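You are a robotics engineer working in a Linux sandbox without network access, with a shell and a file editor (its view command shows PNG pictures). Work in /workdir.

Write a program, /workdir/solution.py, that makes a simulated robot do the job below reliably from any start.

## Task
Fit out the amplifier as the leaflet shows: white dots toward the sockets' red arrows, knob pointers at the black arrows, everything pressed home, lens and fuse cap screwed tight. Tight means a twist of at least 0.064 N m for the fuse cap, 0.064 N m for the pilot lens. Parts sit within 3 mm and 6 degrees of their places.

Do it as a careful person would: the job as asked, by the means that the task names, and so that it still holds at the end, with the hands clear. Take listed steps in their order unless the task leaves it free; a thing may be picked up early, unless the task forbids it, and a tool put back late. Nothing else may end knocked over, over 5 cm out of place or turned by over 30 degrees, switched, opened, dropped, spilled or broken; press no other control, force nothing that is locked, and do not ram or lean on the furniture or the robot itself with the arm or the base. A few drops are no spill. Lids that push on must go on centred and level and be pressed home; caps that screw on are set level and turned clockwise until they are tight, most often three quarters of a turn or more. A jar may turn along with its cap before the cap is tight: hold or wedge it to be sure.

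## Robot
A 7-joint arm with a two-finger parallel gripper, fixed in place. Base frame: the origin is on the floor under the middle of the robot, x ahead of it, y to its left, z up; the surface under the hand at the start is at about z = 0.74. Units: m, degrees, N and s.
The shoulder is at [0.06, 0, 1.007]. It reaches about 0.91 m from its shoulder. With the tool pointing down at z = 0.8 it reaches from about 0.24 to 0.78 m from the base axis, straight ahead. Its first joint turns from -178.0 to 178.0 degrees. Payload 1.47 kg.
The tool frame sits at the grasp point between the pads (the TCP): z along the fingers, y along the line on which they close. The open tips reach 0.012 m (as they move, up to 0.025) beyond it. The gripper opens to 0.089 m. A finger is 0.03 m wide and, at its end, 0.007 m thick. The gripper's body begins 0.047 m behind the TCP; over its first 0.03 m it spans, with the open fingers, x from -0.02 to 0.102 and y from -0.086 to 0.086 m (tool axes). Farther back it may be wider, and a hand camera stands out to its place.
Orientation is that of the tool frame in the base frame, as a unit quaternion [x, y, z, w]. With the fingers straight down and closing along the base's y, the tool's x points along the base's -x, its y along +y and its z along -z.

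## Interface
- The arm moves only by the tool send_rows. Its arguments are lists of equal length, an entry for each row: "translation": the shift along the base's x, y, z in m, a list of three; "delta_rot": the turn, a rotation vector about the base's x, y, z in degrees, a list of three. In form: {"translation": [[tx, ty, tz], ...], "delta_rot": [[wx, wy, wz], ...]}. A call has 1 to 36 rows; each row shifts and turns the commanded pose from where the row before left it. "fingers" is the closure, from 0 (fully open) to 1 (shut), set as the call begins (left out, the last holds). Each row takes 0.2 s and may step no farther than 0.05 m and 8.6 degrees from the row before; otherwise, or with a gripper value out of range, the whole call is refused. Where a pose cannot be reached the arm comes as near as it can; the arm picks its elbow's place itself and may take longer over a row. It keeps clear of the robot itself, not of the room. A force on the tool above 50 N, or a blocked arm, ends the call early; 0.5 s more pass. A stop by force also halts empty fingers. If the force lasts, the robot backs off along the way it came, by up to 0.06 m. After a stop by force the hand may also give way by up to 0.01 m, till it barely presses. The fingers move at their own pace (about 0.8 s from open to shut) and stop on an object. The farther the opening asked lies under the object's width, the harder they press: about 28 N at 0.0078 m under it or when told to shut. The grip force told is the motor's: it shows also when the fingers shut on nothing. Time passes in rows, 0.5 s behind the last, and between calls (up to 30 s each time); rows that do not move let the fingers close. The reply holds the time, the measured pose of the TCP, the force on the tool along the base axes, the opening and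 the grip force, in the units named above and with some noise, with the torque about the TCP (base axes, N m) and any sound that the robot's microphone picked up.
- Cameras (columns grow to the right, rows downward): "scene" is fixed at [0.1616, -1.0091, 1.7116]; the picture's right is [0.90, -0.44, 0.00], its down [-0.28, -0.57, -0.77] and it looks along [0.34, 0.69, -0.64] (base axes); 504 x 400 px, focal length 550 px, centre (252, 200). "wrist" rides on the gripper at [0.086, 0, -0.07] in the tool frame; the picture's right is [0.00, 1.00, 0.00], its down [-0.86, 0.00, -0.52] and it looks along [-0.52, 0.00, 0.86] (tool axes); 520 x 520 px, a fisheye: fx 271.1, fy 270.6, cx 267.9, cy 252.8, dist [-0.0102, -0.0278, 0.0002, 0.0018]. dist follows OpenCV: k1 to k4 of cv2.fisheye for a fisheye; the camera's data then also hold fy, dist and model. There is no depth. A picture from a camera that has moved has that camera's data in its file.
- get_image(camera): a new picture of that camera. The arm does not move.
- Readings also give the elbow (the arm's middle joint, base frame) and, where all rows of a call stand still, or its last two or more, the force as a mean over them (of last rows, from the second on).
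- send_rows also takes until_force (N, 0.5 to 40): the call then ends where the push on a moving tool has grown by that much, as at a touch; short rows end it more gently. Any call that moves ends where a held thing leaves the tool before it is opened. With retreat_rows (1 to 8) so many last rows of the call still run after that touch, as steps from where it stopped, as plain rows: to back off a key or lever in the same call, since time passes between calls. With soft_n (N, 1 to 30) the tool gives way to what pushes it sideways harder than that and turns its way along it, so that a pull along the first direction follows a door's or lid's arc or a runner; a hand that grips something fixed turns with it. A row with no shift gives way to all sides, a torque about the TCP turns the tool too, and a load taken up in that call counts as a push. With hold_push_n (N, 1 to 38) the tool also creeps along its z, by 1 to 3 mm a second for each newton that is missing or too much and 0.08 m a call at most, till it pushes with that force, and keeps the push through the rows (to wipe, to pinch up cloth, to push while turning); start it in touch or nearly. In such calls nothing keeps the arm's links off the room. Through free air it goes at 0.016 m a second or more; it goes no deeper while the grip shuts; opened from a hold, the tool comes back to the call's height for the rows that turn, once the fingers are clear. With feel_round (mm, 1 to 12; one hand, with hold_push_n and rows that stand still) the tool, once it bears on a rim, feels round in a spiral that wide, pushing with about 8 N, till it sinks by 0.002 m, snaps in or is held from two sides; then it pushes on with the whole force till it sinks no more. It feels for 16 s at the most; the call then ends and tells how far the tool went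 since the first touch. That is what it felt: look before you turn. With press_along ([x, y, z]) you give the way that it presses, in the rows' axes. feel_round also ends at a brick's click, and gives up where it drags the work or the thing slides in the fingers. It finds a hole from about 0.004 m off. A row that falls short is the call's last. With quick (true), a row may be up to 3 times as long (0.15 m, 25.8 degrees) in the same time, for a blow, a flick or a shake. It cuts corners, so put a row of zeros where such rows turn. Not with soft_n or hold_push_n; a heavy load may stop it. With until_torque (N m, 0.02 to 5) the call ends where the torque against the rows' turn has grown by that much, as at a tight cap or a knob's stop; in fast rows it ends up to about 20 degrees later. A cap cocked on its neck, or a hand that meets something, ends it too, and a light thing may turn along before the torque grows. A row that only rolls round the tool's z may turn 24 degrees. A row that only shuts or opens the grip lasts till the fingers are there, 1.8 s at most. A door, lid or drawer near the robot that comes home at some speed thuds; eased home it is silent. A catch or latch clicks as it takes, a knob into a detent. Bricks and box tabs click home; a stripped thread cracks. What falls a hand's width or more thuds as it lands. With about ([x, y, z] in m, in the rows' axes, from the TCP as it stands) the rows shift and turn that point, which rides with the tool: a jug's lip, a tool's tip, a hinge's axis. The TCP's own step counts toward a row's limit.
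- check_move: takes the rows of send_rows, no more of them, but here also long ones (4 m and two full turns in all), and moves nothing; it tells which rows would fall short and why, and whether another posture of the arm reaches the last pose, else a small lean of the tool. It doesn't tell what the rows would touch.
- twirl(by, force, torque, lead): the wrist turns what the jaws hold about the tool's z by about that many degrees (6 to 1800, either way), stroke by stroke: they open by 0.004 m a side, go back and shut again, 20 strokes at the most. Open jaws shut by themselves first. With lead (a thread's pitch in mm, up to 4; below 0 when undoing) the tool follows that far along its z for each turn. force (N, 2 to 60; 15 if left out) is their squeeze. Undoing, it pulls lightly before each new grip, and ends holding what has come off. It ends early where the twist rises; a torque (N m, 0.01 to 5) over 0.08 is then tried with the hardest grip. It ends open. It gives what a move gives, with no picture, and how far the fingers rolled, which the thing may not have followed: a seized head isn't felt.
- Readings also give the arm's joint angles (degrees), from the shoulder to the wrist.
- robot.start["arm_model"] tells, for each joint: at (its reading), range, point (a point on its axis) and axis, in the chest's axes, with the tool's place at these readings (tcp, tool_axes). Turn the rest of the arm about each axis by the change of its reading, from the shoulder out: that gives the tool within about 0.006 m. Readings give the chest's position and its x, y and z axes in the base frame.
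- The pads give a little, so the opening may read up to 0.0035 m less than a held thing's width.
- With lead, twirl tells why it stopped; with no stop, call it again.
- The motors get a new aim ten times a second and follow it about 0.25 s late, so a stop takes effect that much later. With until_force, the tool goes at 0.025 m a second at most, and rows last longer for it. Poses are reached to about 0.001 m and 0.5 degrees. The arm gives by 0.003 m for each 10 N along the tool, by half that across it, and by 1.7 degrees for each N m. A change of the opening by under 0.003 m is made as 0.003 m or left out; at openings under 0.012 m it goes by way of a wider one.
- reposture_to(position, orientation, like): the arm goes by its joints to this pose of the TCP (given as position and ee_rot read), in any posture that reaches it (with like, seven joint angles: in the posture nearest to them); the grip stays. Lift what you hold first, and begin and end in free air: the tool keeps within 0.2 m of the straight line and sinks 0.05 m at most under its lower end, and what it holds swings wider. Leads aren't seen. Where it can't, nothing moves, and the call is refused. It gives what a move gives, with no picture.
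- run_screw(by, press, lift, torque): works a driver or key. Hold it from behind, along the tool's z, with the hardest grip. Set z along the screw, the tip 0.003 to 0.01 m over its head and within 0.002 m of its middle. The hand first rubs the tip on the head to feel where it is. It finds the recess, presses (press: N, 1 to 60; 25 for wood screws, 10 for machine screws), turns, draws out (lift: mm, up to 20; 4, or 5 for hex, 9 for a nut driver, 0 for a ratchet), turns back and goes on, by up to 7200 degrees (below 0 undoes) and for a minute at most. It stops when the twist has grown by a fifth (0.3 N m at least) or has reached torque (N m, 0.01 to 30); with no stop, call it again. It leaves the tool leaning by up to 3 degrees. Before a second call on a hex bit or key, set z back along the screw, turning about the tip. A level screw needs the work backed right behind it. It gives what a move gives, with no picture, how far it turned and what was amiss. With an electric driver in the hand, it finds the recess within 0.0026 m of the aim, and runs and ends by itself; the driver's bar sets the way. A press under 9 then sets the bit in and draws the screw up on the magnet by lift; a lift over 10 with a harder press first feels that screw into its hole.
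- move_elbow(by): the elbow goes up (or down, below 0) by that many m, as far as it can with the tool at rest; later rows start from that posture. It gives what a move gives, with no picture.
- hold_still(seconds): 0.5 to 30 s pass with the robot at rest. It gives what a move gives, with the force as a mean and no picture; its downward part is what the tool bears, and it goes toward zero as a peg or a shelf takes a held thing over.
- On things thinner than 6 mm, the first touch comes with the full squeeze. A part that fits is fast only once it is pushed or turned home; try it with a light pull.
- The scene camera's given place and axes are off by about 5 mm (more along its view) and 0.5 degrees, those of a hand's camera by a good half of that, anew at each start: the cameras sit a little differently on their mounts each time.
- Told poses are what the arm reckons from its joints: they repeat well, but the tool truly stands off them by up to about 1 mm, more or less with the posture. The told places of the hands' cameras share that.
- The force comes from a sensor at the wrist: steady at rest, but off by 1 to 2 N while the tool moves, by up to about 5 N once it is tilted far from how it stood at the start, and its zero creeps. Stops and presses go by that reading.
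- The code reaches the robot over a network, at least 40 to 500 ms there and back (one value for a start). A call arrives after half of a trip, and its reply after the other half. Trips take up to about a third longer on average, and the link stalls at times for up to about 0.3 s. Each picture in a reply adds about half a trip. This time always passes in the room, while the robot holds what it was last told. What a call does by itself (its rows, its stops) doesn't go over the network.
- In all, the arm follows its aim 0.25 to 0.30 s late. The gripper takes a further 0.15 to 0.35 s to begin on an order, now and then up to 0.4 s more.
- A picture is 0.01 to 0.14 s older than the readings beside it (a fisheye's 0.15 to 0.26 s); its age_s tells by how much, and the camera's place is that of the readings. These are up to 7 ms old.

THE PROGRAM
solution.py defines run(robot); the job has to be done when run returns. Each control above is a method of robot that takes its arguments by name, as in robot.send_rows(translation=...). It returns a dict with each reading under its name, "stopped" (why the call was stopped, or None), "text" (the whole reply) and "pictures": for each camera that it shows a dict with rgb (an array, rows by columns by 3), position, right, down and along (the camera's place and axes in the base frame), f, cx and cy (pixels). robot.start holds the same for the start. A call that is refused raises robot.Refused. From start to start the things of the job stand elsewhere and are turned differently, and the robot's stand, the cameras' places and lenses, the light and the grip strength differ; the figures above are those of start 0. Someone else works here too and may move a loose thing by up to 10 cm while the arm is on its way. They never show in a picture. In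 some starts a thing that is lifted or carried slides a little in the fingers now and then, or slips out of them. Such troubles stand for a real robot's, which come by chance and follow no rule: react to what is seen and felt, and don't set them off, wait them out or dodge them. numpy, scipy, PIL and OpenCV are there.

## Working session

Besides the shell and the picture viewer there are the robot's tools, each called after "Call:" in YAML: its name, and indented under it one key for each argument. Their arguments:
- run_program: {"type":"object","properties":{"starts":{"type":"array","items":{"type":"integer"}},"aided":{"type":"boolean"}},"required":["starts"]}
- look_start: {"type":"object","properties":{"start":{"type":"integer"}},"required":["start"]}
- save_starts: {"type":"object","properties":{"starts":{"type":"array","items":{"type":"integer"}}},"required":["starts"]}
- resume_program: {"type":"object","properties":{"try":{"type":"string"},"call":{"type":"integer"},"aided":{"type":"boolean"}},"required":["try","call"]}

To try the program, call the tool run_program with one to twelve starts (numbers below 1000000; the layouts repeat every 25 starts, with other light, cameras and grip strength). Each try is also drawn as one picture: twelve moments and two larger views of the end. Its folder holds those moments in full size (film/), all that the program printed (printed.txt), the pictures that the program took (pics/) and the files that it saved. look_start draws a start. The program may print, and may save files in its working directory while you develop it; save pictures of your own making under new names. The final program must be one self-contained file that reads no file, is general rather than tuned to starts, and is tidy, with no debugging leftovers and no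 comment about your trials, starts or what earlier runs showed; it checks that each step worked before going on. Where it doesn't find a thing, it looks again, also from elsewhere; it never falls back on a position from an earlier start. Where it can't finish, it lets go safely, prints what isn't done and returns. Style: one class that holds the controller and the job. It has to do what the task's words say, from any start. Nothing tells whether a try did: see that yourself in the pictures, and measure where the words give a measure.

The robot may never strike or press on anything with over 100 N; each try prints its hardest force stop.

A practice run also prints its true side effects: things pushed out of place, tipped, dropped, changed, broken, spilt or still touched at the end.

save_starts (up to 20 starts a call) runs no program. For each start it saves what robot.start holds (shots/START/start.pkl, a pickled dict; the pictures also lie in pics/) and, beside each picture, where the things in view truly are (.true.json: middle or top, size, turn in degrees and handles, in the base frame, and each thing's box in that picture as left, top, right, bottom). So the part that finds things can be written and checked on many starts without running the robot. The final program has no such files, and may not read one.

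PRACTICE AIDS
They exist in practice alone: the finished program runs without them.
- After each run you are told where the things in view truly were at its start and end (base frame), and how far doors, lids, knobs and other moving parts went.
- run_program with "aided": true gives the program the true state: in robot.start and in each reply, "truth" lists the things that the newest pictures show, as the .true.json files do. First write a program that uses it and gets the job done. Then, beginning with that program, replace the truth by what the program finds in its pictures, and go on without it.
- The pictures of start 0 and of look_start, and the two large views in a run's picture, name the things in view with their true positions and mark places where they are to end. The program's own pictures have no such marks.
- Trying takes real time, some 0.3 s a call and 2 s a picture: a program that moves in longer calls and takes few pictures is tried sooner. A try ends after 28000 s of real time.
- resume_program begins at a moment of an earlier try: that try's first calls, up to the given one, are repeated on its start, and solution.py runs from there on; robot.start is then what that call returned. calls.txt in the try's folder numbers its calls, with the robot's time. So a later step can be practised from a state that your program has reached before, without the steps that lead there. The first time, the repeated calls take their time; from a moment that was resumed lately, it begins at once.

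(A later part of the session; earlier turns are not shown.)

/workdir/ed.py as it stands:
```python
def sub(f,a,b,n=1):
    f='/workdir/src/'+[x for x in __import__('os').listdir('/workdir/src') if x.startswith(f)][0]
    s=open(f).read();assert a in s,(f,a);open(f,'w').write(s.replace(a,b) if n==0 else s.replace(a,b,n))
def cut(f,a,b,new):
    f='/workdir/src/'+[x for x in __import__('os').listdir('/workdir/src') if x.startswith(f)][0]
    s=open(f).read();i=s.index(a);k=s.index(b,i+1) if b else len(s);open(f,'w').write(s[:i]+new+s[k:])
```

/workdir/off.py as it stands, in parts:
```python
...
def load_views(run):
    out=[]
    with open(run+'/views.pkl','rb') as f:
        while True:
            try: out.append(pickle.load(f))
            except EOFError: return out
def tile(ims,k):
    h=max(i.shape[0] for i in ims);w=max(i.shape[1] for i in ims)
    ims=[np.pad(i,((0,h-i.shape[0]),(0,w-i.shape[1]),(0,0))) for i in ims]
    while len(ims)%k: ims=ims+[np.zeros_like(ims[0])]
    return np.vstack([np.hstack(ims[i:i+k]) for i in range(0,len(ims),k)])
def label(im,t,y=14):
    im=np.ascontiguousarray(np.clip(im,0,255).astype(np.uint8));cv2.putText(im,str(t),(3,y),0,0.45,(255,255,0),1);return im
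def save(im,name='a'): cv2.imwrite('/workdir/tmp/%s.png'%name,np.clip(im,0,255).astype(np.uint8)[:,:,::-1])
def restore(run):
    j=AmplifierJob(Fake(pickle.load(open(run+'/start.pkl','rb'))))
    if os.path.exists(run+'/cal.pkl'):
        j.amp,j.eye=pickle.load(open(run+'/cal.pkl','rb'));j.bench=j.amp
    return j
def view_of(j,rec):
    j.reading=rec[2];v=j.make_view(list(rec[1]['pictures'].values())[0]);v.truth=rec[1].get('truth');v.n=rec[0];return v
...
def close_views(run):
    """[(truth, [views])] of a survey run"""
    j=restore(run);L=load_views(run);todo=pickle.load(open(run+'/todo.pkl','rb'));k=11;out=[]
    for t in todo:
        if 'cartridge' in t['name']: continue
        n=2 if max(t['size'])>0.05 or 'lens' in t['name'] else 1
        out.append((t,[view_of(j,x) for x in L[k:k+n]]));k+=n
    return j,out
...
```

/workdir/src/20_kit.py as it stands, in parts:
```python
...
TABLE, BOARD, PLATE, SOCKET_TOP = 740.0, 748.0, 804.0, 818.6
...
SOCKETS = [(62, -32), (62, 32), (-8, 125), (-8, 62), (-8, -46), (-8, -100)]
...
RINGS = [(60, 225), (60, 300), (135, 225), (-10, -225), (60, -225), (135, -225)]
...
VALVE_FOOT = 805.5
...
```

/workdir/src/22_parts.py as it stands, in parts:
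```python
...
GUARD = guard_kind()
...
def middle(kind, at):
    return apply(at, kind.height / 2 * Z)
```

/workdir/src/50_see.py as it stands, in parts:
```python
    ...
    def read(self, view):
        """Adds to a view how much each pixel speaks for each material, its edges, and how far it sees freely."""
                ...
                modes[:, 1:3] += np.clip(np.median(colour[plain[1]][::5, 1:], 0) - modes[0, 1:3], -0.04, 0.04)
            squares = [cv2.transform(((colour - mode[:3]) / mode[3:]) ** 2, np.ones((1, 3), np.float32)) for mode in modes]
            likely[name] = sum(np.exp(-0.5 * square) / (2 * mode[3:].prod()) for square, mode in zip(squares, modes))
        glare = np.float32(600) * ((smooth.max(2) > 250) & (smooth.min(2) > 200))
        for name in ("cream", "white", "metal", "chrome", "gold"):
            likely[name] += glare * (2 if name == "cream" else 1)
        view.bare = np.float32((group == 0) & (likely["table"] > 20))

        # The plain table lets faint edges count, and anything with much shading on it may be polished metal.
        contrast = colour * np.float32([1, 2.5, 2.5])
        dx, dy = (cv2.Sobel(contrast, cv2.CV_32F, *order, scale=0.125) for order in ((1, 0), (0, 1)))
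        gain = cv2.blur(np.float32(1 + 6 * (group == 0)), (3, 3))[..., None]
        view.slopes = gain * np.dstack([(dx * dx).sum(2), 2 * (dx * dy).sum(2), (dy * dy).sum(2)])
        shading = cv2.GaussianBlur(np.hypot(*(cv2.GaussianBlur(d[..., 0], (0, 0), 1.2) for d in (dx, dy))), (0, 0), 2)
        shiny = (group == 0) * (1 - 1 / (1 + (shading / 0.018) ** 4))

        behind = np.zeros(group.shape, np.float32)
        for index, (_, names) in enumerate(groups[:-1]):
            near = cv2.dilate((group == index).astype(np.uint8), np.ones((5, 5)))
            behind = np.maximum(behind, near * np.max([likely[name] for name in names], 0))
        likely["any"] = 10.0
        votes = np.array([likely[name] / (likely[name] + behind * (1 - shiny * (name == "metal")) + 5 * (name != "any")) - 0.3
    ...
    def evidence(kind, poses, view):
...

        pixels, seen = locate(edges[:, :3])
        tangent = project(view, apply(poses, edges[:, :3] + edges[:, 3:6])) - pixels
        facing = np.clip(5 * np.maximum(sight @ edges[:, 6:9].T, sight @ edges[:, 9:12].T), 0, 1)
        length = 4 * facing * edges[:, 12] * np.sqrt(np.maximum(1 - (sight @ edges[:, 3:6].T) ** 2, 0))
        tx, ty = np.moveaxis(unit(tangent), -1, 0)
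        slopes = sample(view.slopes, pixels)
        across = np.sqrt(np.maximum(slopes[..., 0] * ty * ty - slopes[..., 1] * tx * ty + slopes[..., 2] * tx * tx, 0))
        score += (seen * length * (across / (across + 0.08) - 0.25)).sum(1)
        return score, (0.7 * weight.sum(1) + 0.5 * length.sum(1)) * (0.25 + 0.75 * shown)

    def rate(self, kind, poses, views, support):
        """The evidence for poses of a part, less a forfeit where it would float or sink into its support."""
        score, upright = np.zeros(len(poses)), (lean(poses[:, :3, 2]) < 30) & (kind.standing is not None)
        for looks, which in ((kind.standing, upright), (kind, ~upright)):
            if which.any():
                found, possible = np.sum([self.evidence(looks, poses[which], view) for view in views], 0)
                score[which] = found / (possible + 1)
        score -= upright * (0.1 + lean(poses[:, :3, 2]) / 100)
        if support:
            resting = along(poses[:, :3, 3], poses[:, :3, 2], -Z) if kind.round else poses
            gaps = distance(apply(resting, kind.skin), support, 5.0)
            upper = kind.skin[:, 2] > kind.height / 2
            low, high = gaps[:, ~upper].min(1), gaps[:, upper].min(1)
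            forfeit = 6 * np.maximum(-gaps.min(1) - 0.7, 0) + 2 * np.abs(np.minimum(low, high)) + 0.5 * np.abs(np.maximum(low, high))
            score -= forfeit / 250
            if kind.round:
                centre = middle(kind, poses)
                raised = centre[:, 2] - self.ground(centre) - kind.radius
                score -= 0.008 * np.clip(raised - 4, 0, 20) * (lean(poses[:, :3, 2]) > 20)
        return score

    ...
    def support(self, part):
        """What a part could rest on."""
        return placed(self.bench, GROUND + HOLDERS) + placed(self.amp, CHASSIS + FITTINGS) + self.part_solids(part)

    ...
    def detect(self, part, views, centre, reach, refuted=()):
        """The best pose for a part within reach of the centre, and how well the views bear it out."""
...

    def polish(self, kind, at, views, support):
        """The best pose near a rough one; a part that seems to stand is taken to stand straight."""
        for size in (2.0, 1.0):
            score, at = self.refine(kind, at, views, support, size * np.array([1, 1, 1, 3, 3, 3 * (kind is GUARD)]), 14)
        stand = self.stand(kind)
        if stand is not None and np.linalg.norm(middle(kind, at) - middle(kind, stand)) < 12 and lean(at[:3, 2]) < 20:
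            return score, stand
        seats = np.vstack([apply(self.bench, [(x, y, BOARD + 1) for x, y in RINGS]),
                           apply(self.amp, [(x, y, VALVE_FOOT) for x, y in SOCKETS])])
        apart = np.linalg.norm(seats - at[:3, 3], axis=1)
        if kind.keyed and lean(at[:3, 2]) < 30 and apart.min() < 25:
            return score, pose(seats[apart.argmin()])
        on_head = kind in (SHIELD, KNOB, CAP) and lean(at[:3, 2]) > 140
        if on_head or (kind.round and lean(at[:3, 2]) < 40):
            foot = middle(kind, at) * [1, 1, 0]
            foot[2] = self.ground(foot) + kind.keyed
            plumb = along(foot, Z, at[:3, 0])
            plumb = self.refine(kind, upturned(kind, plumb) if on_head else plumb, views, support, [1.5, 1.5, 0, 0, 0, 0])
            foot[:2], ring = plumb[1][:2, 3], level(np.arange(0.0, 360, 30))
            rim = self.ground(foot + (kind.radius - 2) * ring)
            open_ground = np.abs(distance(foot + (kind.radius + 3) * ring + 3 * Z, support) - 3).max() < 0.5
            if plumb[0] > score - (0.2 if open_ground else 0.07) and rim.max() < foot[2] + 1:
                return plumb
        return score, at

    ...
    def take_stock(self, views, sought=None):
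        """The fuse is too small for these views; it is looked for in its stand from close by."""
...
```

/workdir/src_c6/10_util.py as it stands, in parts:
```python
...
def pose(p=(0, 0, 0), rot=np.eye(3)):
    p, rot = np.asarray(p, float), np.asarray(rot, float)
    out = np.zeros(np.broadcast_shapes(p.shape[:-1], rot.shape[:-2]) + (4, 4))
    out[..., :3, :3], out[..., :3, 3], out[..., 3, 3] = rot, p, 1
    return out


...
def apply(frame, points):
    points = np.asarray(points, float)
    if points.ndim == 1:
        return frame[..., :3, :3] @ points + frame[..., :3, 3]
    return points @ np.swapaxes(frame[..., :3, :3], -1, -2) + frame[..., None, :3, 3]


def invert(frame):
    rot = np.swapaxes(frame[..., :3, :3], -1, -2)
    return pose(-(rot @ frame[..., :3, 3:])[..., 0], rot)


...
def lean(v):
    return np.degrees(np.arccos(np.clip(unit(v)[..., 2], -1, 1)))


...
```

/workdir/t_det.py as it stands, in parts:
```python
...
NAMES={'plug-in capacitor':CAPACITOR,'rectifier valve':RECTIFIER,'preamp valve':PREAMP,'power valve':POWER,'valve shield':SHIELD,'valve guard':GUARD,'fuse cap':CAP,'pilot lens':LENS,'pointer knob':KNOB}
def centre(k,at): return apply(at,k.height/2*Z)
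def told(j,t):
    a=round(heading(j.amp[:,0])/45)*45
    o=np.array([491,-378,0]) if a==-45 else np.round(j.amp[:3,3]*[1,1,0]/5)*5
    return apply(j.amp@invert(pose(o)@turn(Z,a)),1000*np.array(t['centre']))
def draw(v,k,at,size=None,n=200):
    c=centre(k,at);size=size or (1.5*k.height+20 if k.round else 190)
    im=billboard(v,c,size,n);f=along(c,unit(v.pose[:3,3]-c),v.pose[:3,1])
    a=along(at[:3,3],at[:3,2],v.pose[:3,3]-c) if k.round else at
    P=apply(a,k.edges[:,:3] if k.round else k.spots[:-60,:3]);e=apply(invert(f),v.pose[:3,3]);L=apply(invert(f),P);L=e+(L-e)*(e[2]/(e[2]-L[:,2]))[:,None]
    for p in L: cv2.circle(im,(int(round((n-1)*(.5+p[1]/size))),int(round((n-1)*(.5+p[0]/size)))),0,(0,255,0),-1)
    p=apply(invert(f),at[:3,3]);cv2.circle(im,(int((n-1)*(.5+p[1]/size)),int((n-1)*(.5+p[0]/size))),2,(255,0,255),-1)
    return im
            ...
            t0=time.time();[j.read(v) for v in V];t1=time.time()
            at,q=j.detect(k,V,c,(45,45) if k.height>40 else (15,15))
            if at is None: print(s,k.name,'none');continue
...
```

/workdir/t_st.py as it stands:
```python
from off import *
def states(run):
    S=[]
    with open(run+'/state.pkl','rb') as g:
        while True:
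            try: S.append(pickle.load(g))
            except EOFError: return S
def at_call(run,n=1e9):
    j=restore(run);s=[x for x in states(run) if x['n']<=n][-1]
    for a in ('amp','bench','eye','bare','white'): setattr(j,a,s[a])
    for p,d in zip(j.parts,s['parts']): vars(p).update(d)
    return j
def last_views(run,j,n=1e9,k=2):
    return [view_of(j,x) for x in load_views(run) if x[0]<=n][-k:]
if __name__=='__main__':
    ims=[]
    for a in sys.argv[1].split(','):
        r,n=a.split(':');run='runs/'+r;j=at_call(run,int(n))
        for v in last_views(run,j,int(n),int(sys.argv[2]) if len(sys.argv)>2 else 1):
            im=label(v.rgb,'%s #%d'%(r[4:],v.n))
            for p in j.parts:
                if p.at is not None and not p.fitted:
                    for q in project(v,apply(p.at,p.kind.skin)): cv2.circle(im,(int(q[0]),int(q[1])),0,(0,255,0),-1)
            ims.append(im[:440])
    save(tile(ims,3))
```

View /workdir/tmp/a.png

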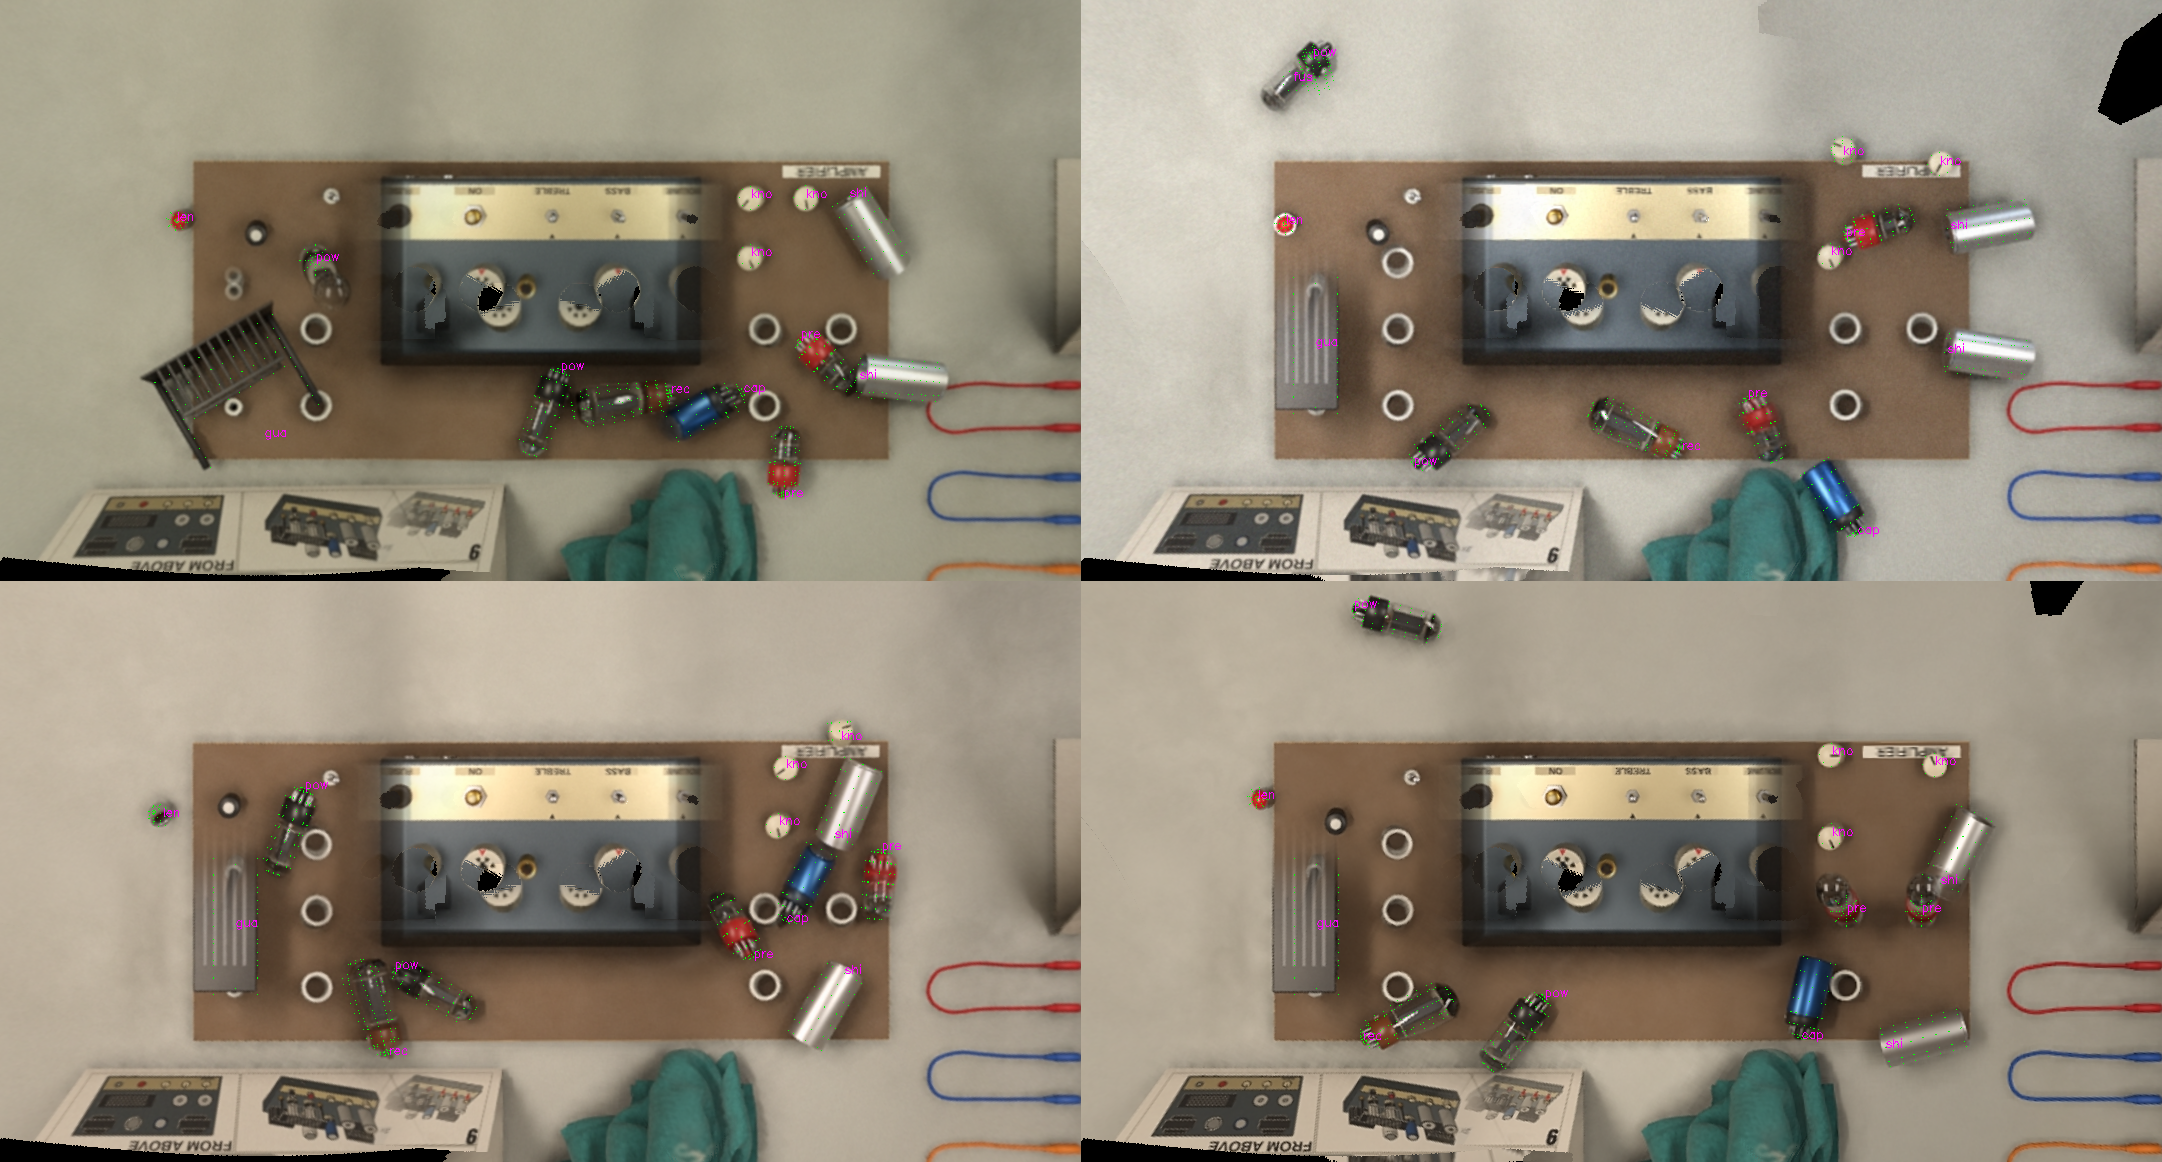

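```bash
cd /workdir && cat > t_cand.py <<'E'
from t_sur import *
# t_cand.py START KIND : lists the fits that detect weighs in a survey
s,name=sys.argv[1],sys.argv[2]
r=f'runs/012_start{s}';j=restore(r);V=[view_of(j,x) for x in load_views(r)[5:11]]
ref=j.refine;ims=[]
def refine(kind,at,views,support,spread,rounds=12):
    o=ref(kind,at,views,support,spread,rounds)
    if kind.name==name and rounds>=8:
        print(rounds,'%.2f>%.2f'%(j.rate(kind,at[None],views,None)[0],o[0]),apply(invert(j.amp),middle(kind,o[1])).round(),'t%.0f'%lean(o[1][:3,2]),len(views))
        ims.append(label(draw(views[0],kind,o[1],n=160),'%d %.2f'%(rounds,o[0])))
    return o
j.refine=refine
j.take_stock(V);save(tile(ims[:48],12))
E
OMP_NUM_THREADS=1 python t_cand.py 0 "fuse cap"; cp tmp/a.png tmp/b.png; OMP_NUM_THREADS=1 python t_cand.py 1 "power valve"; python -c "
import cv2,numpy as np
a,b=cv2.imread('/workdir/tmp/a.png'),cv2.imread('/workdir/tmp/b.png');cv2.imwrite('/workdir/tmp/a.png',np.vstack([b,a]))"
```

```text
8 0.59>0.69 [333.  12. 753.] t4 1
8 0.57>0.65 [339.  12. 754.] t21 1
8 0.54>0.65 [337.  11. 755.] t162 1
8 0.53>0.55 [ -38. -284.  760.] t1 3
8 0.52>0.54 [ -38. -284.  760.] t1 3
8 0.49>0.48 [ -38. -284.  760.] t178 3
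8 0.47>0.67 [340.  13. 751.] t93 1
8 0.45>0.48 [ -38. -284.  760.] t178 3
8 0.40>0.67 [341.  12. 755.] t159 1
8 0.40>0.41 [ -38. -284.  759.] t90 3
8 0.39>0.41 [ -38. -284.  759.] t90 3
8 0.38>0.62 [340.  11. 752.] t100 1
14 0.70>0.69 [333.  12. 753.] t5 1
14 0.71>0.69 [333.  12. 753.] t5 1
12 0.62>0.68 [334.  12. 752.] t0 1
14 0.67>0.69 [338.  14. 750.] t90 1
14 0.69>0.69 [338.  14. 750.] t90 1
8 0.63>0.78 [-195. -323.  756.] t92 1
8 0.61>0.68 [ 167. -172.  763.] t91 3
8 0.51>0.56 [ 168. -173.  763.] t91 3
8 0.51>0.52 [ 194. -203.  760.] t100 3
8 0.46>0.48 [ 203. -181.  760.] t98 3
8 0.40>0.42 [-214. -329.  756.] t93 1
8 0.40>0.78 [-199. -301.  787.] t19 1
8 0.32>0.46 [ 173. -173.  764.] t98 3
8 0.29>0.39 [333.  38. 758.] t96 1
8 0.25>0.43 [351.  26. 758.] t95 1
8 0.23>0.57 [ 164. -168.  765.] t94 3
8 0.22>0.32 [313.  25. 758.] t85 1
14 0.78>0.78 [-195. -323.  755.] t91 1
14 0.78>0.78 [-195. -323.  755.] t91 1
14 0.82>0.87 [-201. -304.  785.] t19 1
14 0.89>0.89 [-201. -305.  784.] t19 1
12 0.37>0.48 [-191. -301.  786.] t0 1
8 0.61>0.68 [ 167. -172.  763.] t91 3
8 0.51>0.56 [ 168. -173.  763.] t91 3
8 0.51>0.52 [ 194. -203.  760.] t100 3
8 0.46>0.48 [ 203. -181.  760.] t98 3
8 0.32>0.46 [ 173. -173.  764.] t98 3
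8 0.29>0.39 [333.  38. 758.] t96 1
8 0.25>0.43 [351.  26. 758.] t95 1
8 0.23>0.57 [ 164. -168.  765.] t94 3
8 0.22>0.32 [313.  25. 758.] t85 1
8 0.18>0.45 [-173. -331.  784.] t18 1
8 0.17>0.18 [-172. -347.  758.] t96 1
8 0.15>0.27 [-191. -326.  760.] t90 1
14 0.68>0.68 [ 169. -174.  763.] t91 3
14 0.68>0.68 [ 169. -174.  763.] t91 3
14 0.58>0.68 [ 167. -172.  763.] t90 3
14 0.68>0.68 [ 167. -172.  763.] t90 3
```

View /workdir/tmp/a.png

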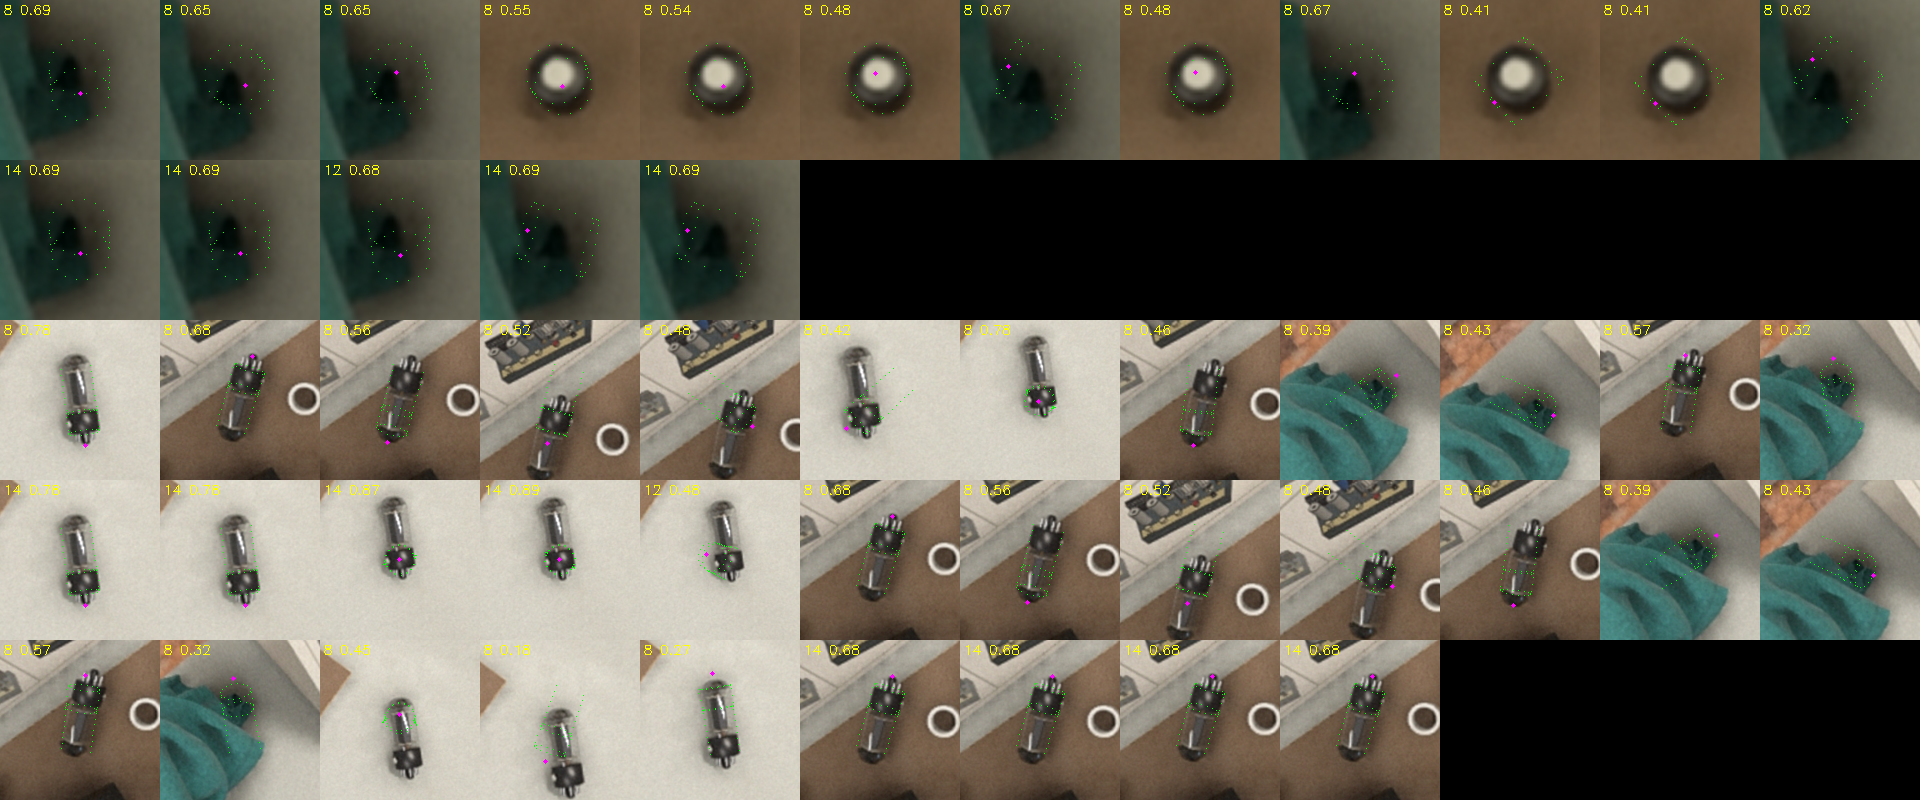

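```bash
cd /workdir && cat > /tmp/e1.py <<'E'
from ed import *
sub('50','''        gain = cv2.blur(np.float32(1 + 6 * (group == 0)), (3, 3))[..., None]
        view.slopes = gain * np.dstack([(dx * dx).sum(2), 2 * (dx * dy).sum(2), (dy * dy).sum(2)])
''','''        gain = cv2.blur(np.float32(1 + 1.65 * (group == 0)), (3, 3))
        view.slopes = np.dstack([(dx * dx).sum(2), 2 * (dx * dy).sum(2), (dy * dy).sum(2), gain])
''')
sub('50','''        # The plain table lets faint edges count, and anything with much shading on it may be polished metal.
''','''        # On the plain table, faint edges and anything with much shading may be those of polished metal.
''')
sub('50','''        score += (seen * length * (across''','''        if kind.name == "shield":
            across *= slopes[..., 3]
        score += (seen * length * (across''')
sub('50','''                score -= 0.008 * np.clip(raised - 4, 0, 20) * (lean(poses[:, :3, 2]) > 20)
''','''                stands = lean(poses[:, :3, 2]) < 20
                if kind.keyed:
                    stands &= np.linalg.norm(poses[:, None, :3, 3] - self.seats(), axis=2).min(1) < 25
                score -= 0.008 * np.clip(raised - 4, 0, 20) * ~stands
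''')
sub('50','''        seats = np.vstack([apply(self.bench, [(x, y, BOARD + 1) for x, y in RINGS]),
                           apply(self.amp, [(x, y, VALVE_FOOT) for x, y in SOCKETS])])
''','''        seats = self.seats()
''')
sub('50','''    def polish(self''','''    def seats(self):
        """Where a valve's foot can stand: in the rings on the board and in the sockets."""
        return np.vstack([apply(self.bench, [(x, y, BOARD + 1) for x, y in RINGS]),
                          apply(self.amp, [(x, y, VALVE_FOOT) for x, y in SOCKETS])])

    def polish(self''')
E
python /tmp/e1.py 2>&1 || PYTHONPATH=. python /tmp/e1.py; (OMP_NUM_THREADS=1 timeout 570 python t_sur.py 0,1,2,3,4,7 > tmp/sa.txt 2>&1 &  OMP_NUM_THREADS=1 timeout 570 python t_sur.py 9,10,13,14,15,18 > tmp/sb.txt 2>&1; wait); cat tmp/sa.txt tmp/sb.txt | cut -d']' -f5-; cat t_shd2.py
```

```text
 0 15s ['lens e4 t0/27 q0.71', 'fuse NONE']
 1 15s ['shiel e4 t97/80 q0.77', 'shiel e6 t97/80 q0.72', 'fuse NONE']
 2 14s ['knob e2 t91/32 q0.71', 'lens e6 t158/139 q0.58', 'fuse NONE']
 3 14s ['shiel e8 t90/90 q0.89', 'fuse NONE']
 4 15s ['pream e4 t80/93 q0.79', 'fuse NONE']
 7 14s ['fuse NONE']
 9 16s ['lens e1 t154/166 q0.60', 'fuse NONE']
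 10 14s ['lens e3 t7/27 q0.72', 'fuse NONE']
 13 15s ['shiel e9 t90/90 q0.84', 'fuse NONE']
 14 16s ['guard e15 t86/87 q0.56', 'shiel e5 t87/100 q0.65', 'knob e5 t104/0 q0.80', 'fuse NONE']
 15 13s ['fuse NONE']
 18 16s ['shiel e6 t90/90 q0.82', 'knob e6 t114/0 q0.77', 'fuse NONE']
from t_st import *
import off
D=[]
for run,a,b,t in pickle.load(open('tmp/shd.pkl','rb')):
    j=at_call(run,a[0]) if '023' in run else restore(run);c=1000*np.array(t['centre'])
    if '023_start9' in run: j.amp=j.bench=pose(-2.4*Z)@j.amp
    for p in j.parts:
        if p.kind is SHIELD and p.at is not None and np.linalg.norm(middle(SHIELD,p.at)-c)<60: p.at=None
    D.append((j,a,b,t,c))
print('tilt',' '.join('%9d'%t.get('tilt',0) for _,_,_,t,_ in D))
for g in sys.argv[1:]:
    o=[]
    for j,a,b,t,c in D:
        V=[view_of(j,x) for x in (a,b)];p=SimpleNamespace(kind=SHIELD,at=None,last=pose(c-39*Z) if t.get("tilt",0)>170 else None)
        q,at=j.detect(p,V,c,(54,54));e=np.linalg.norm((middle(SHIELD,at)-c)[:2]);bad=abs(lean(at[:3,2])-90)<30 and abs(t.get('tilt',0)-90)>30
        o.append('%.2f/%4.1f'%(q,e) if not bad else '%.2f/ BAD'%q)
    print(g,' '.join(o),flush=True)
```

```bash
cd /workdir && python - <<'E'
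s=open('t_det.py').read()
s=s.replace("at,q=j.detect(k,V,c,(45,45) if k.height>40 else (15,15))","q,at=j.detect(SimpleNamespace(kind=k,at=None,last=None),V,c,(45,45) if k.height>40 else (15,15))")
open('t_det.py','w').write(s)
E
(OMP_NUM_THREADS=1 timeout 570 python t_det.py 0,1,2,3,4,7 > tmp/sa.txt 2>&1; cp tmp/a.png tmp/b.png) & (sleep 20; OMP_NUM_THREADS=1 timeout 550 python t_det.py 9,10,13,14,15,18 > tmp/sb.txt 2>&1); wait; cat tmp/sa.txt tmp/sb.txt; python -c "
import cv2,numpy as np
a,b=cv2.imread('/workdir/tmp/a.png'),cv2.imread('/workdir/tmp/b.png');cv2.imwrite('/workdir/tmp/a.png',np.vstack([b,a]))"
```

```text
0 lens [ 0.2 -0.8  1.4] tilt 18/27 q0.74 0.4 0.4
1 knob [-2.1 -0.4 -4.5] tilt 0/26 q0.82 0.2 0.3
1 shield [-0.2  0.7 -1.1] tilt 99/80 q0.82 0.4 0.4
1 shield [-0.4  0.2 -1.1] tilt 98/80 q0.78 0.4 0.4
2 lens [ 2.7  0.8 -1. ] tilt 168/139 q0.44 0.4 0.4
2 knob [-3.1  0.2 -4.5] tilt 0/32 q0.80 0.2 0.3
4 power valve [ 88.9 -36.    5.7] tilt 101/91 q0.69 0.4 0.5
4 rectifier [-2.2 -0.9  1.8] tilt 79/86 q0.67 0.4 0.3
lens [0.24 0.78 0.36 0.57 3.98 0.71] minq 0.44
guard [0.   0.   0.5  0.5  0.   0.78] minq 0.72
fuse cap [ 0.22  0.12 -0.   -0.    0.    0.93] minq 0.90
power valve [ 0.7   0.4  -0.15  0.84  0.46  0.68] minq 0.54
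rectifier [1.29 0.94 0.15 1.69 1.8  0.72] minq 0.67
capacitor [ 0.25  0.31 -1.18  0.04  0.01  0.79] minq 0.76
knob [0.29 0.18 0.5  0.5  0.   1.02] minq 0.56
preamp valve [ 0.65  0.72 -0.18  0.5   0.99  0.81] minq 0.60
shield [ 0.55  0.41 -0.52  0.37  0.01  0.81] minq 0.64
9 lens [ 0.1  2.1 -0.2] tilt 153/166 q0.63 0.4 0.4
9 shield [ 64.  -20.5  -1. ] tilt 90/90 q0.89 0.4 0.8
13 preamp valve [ 1.7 -0.2 -0.3] tilt 83/93 q0.80 0.4 0.3
14 shield [ 2.5 -0.7 -1.2] tilt 81/100 q0.69 0.3 0.5
14 guard [-11.2  -2.6 -12.4] tilt 90/87 q0.68 0.4 0.9
18 power valve [-0.2  1.8  2.3] tilt 82/91 q0.65 0.4 0.6
lens [0.69 0.91 0.5  0.5  0.   0.69] minq 0.63
guard [0.61 0.27 0.5  0.13 0.09 0.83] minq 0.68
fuse cap [ 0.55  0.13 -0.   -0.    0.    0.95] minq 0.92
power valve [ 0.2   0.61 -0.24  0.    0.36  0.72] minq 0.64
rectifier [ 0.45  0.79 -0.12  1.51  0.44  0.75] minq 0.63
knob [0.4  0.2  0.5  0.5  0.   1.02] minq 0.59
capacitor [ 0.76  0.32 -1.18 -0.41  0.02  0.82] minq 0.77
preamp valve [ 0.33  0.42 -0.1   0.    0.44  0.8 ] minq 0.66
shield [1.05 0.7  0.08 0.46 0.04 0.82] minq 0.60
```

View /workdir/tmp/a.png

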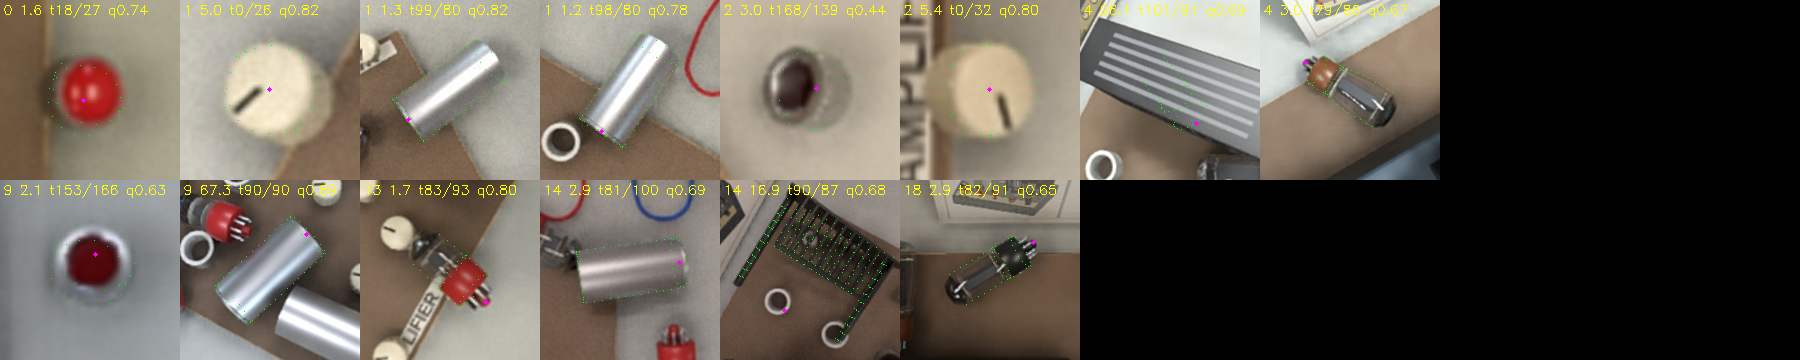

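```bash
cd /workdir && cat > t_g.py <<'E'
from t_det import *
ims=[]
for s in sys.argv[1].split(','):
    j,C=close_views(f'runs/012_start{s}')
    for t,V in C:
        if NAMES[t['name']] is not GUARD: continue
        c=told(j,t);p=SimpleNamespace(kind=GUARD,at=None,last=None);print(s,{a:b for a,b in t.items() if a in('centre','size','tilt','yaw')})
        q,at=j.detect(p,V,c,(65,65));print(' found',q,centre(GUARD,at)-c,lean(at[:3,2]),lean(at[:3,0]),lean(at[:3,1]))
        ims+=[draw(v,GUARD,at,n=400) for v in V]
        a2=pose(c-centre(GUARD,at))@at;q,a2=j.polish(GUARD,a2,V,j.support(p));print(' from truth',q,j.rate(GUARD,a2[None],V,None),centre(GUARD,a2)-c,lean(a2[:3,2]),lean(a2[:3,0]),lean(a2[:3,1]))
        ims+=[draw(v,GUARD,a2,n=400) for v in V]
save(tile(ims,4))
E
OMP_NUM_THREADS=1 python t_g.py 14,0,13,18
```

```text
14 {'centre': [0.526, 0.297, 0.789], 'size': [0.136, 0.044, 0.101], 'yaw': -3.0, 'tilt': 87}
 found 0.33282817012884774 [ 34.5  -5.  -10.6] 90.27540920827933 86.11621950185715 3.8935631548890504
 from truth 0.9018698754259924 [0.9] [-0.8 -1.4 -1.2] 87.79572430698387 72.07096767913121 18.073228285389
0 {'centre': [0.686, -0.322, 0.77], 'size': [0.136, 0.044, 0.101], 'yaw': -60.0, 'tilt': 90}
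 found 0.9044204605336 [ 1.1  0.3 -0.3] 89.99075972256 89.99655762455546 0.009860995961255876
 from truth 0.9045270661983628 [0.9] [ 1.1  0.3 -0.4] 89.99927650844411 90.01684096912605 0.016856697401089197
13 {'centre': [0.707, -0.28, 0.77], 'size': [0.136, 0.044, 0.101], 'yaw': -17.0, 'tilt': 90}
 found 0.9424616505003536 [ 1.   2.3 -0.1] 90.80738680379193 90.20663940670104 0.8334140358351643
 from truth 0.942570546929831 [0.9] [ 1.   2.3 -0.1] 90.82295881027127 90.2263868770368 0.8535334074940324
18 {'centre': [0.618, -0.169, 0.777], 'size': [0.136, 0.044, 0.101], 'yaw': -47.0, 'tilt': 87}
 found 0.8746031225612187 [ 0.6 -0.2  0.6] 87.24923257661095 98.72810681326322 9.157785805387327
 from truth 0.8746488421483227 [0.9] [ 0.6 -0.2  0.7] 87.21069674200541 98.8197385166349 9.257019898092665
```

View /workdir/tmp/a.png

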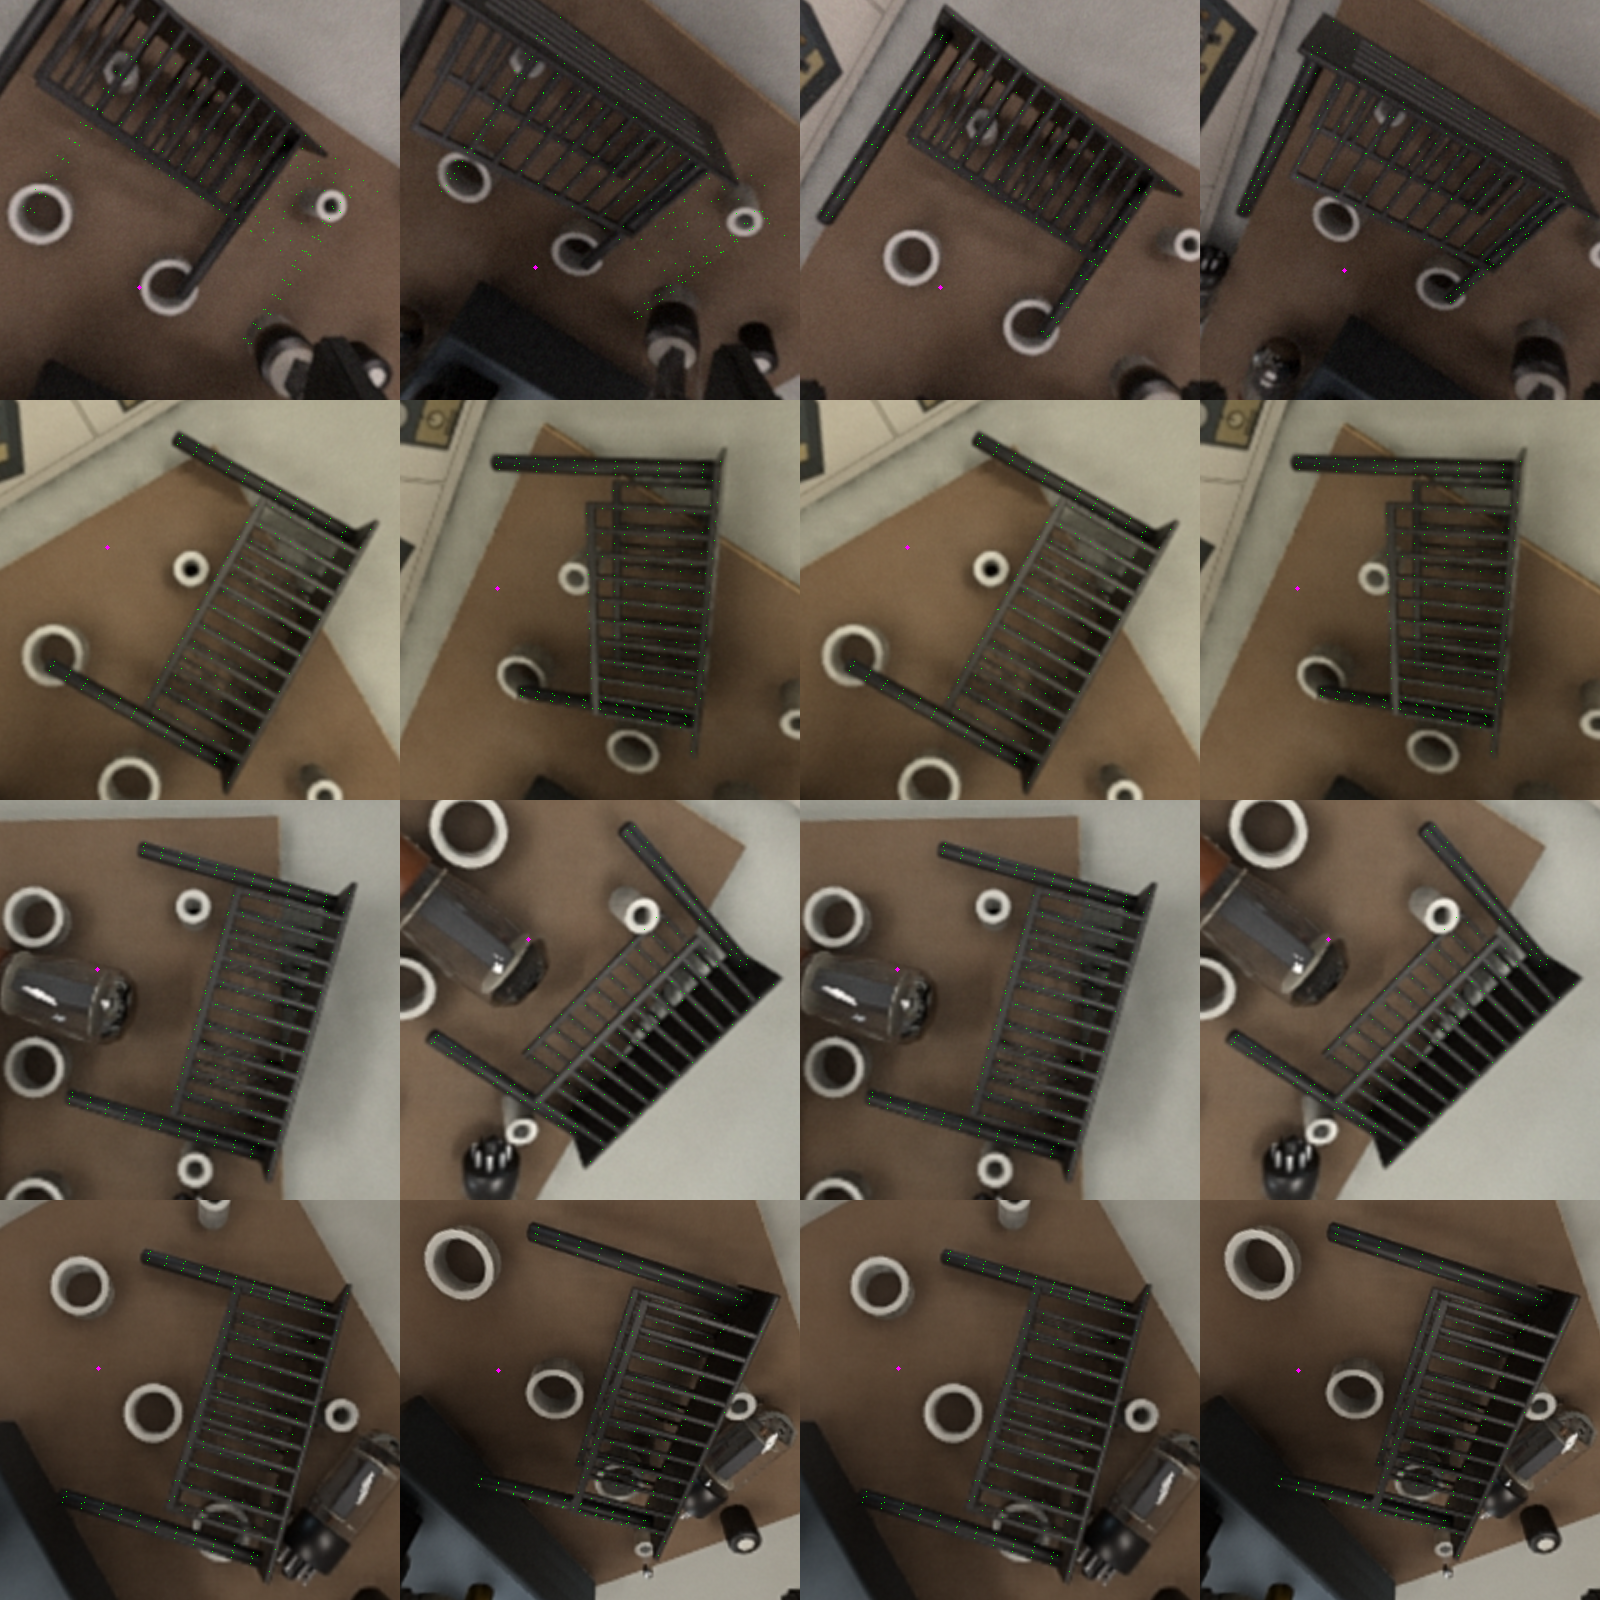

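```bash
cd /workdir && cat t_lay.py | head -30; python - <<'E'
import glob,json
for s in range(25):
    T={}
    for f in glob.glob(f'shots/{s}/pics/*.true.json'):
        d=json.load(open(f)); d=d if isinstance(d,list) else d.get('things',d)
        for t in d:
            if t['name'] in('valve guard',): T[t['name']]=t
    for t in T.values():
        if t.get('tilt',0)>1: print(s,t['centre'],t.get('tilt'),t.get('yaw'))
E
```

```text
from off import *
AB={'plug-in capacitor':'C','rectifier valve':'R','preamp valve':'a','power valve':'P','valve shield':'S','valve guard':'G','fuse cap':'c','pilot lens':'L','pointer knob':'k'}
for s in range(25):
    T={}
    for f in glob.glob(f'shots/{s}/pics/*.true.json'):
        for t in json.load(open(f))['things']: T[(t['name'],tuple(t['centre']))]=t
    j=AmplifierJob(Fake(pickle.load(open(f'shots/{s}/start.pkl','rb'))));V=[j.make_view(p) for p in j.robot.start['pictures'].values()]
    K=max((j.match_chassis(v,(450,0),600,np.arange(0,360,15),6) for v in V),key=lambda m:m[0])[1]
    ch=[t for t in T.values() if 'chassis' in t['name']]
    if ch: K[:2,3]=1000*np.array(ch[0]['centre'][:2])
    sh=apply(invert(K),[60,0,0])
    o=[]
    for t in sorted(T.values(),key=lambda t:AB.get(t['name'],'z')):
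        if t['name'] in AB:
            p=apply(invert(K),1000*np.array(t['centre']));n=AB[t['name']]
            if n in 'kcL' and t.get('tilt',0)<3: continue
            if t.get('tilt',0)<3: o.append(n+'^');continue
            o.append('%s(%d,%d,%d/%d)'%(n,*p[:2],p[2]-740,t.get('tilt',0)))
    print(s,round(heading(K[:,0])),'J1',sh[:2].round().astype(int),' '.join(o))
0 [0.686, -0.322, 0.77] 90 -60.0
5 [0.61, -0.33, 0.77] 90 7.0
11 [0.681, -0.268, 0.783] 82 -115.0
12 [0.7, -0.341, 0.77] 90 -61.0
13 [0.707, -0.28, 0.77] 90 -17.0
14 [0.526, 0.297, 0.789] 87 -3.0
17 [0.622, -0.313, 0.77] 90 -176.0
18 [0.618, -0.169, 0.777] 87 -47.0
19 [0.58, -0.409, 0.77] 90 -110.0
20 [0.663, -0.353, 0.77] 90 -69.0
23 [0.667, -0.432, 0.77] 90 -121.0
24 [0.723, -0.01, 0.77] 90 86.0
```

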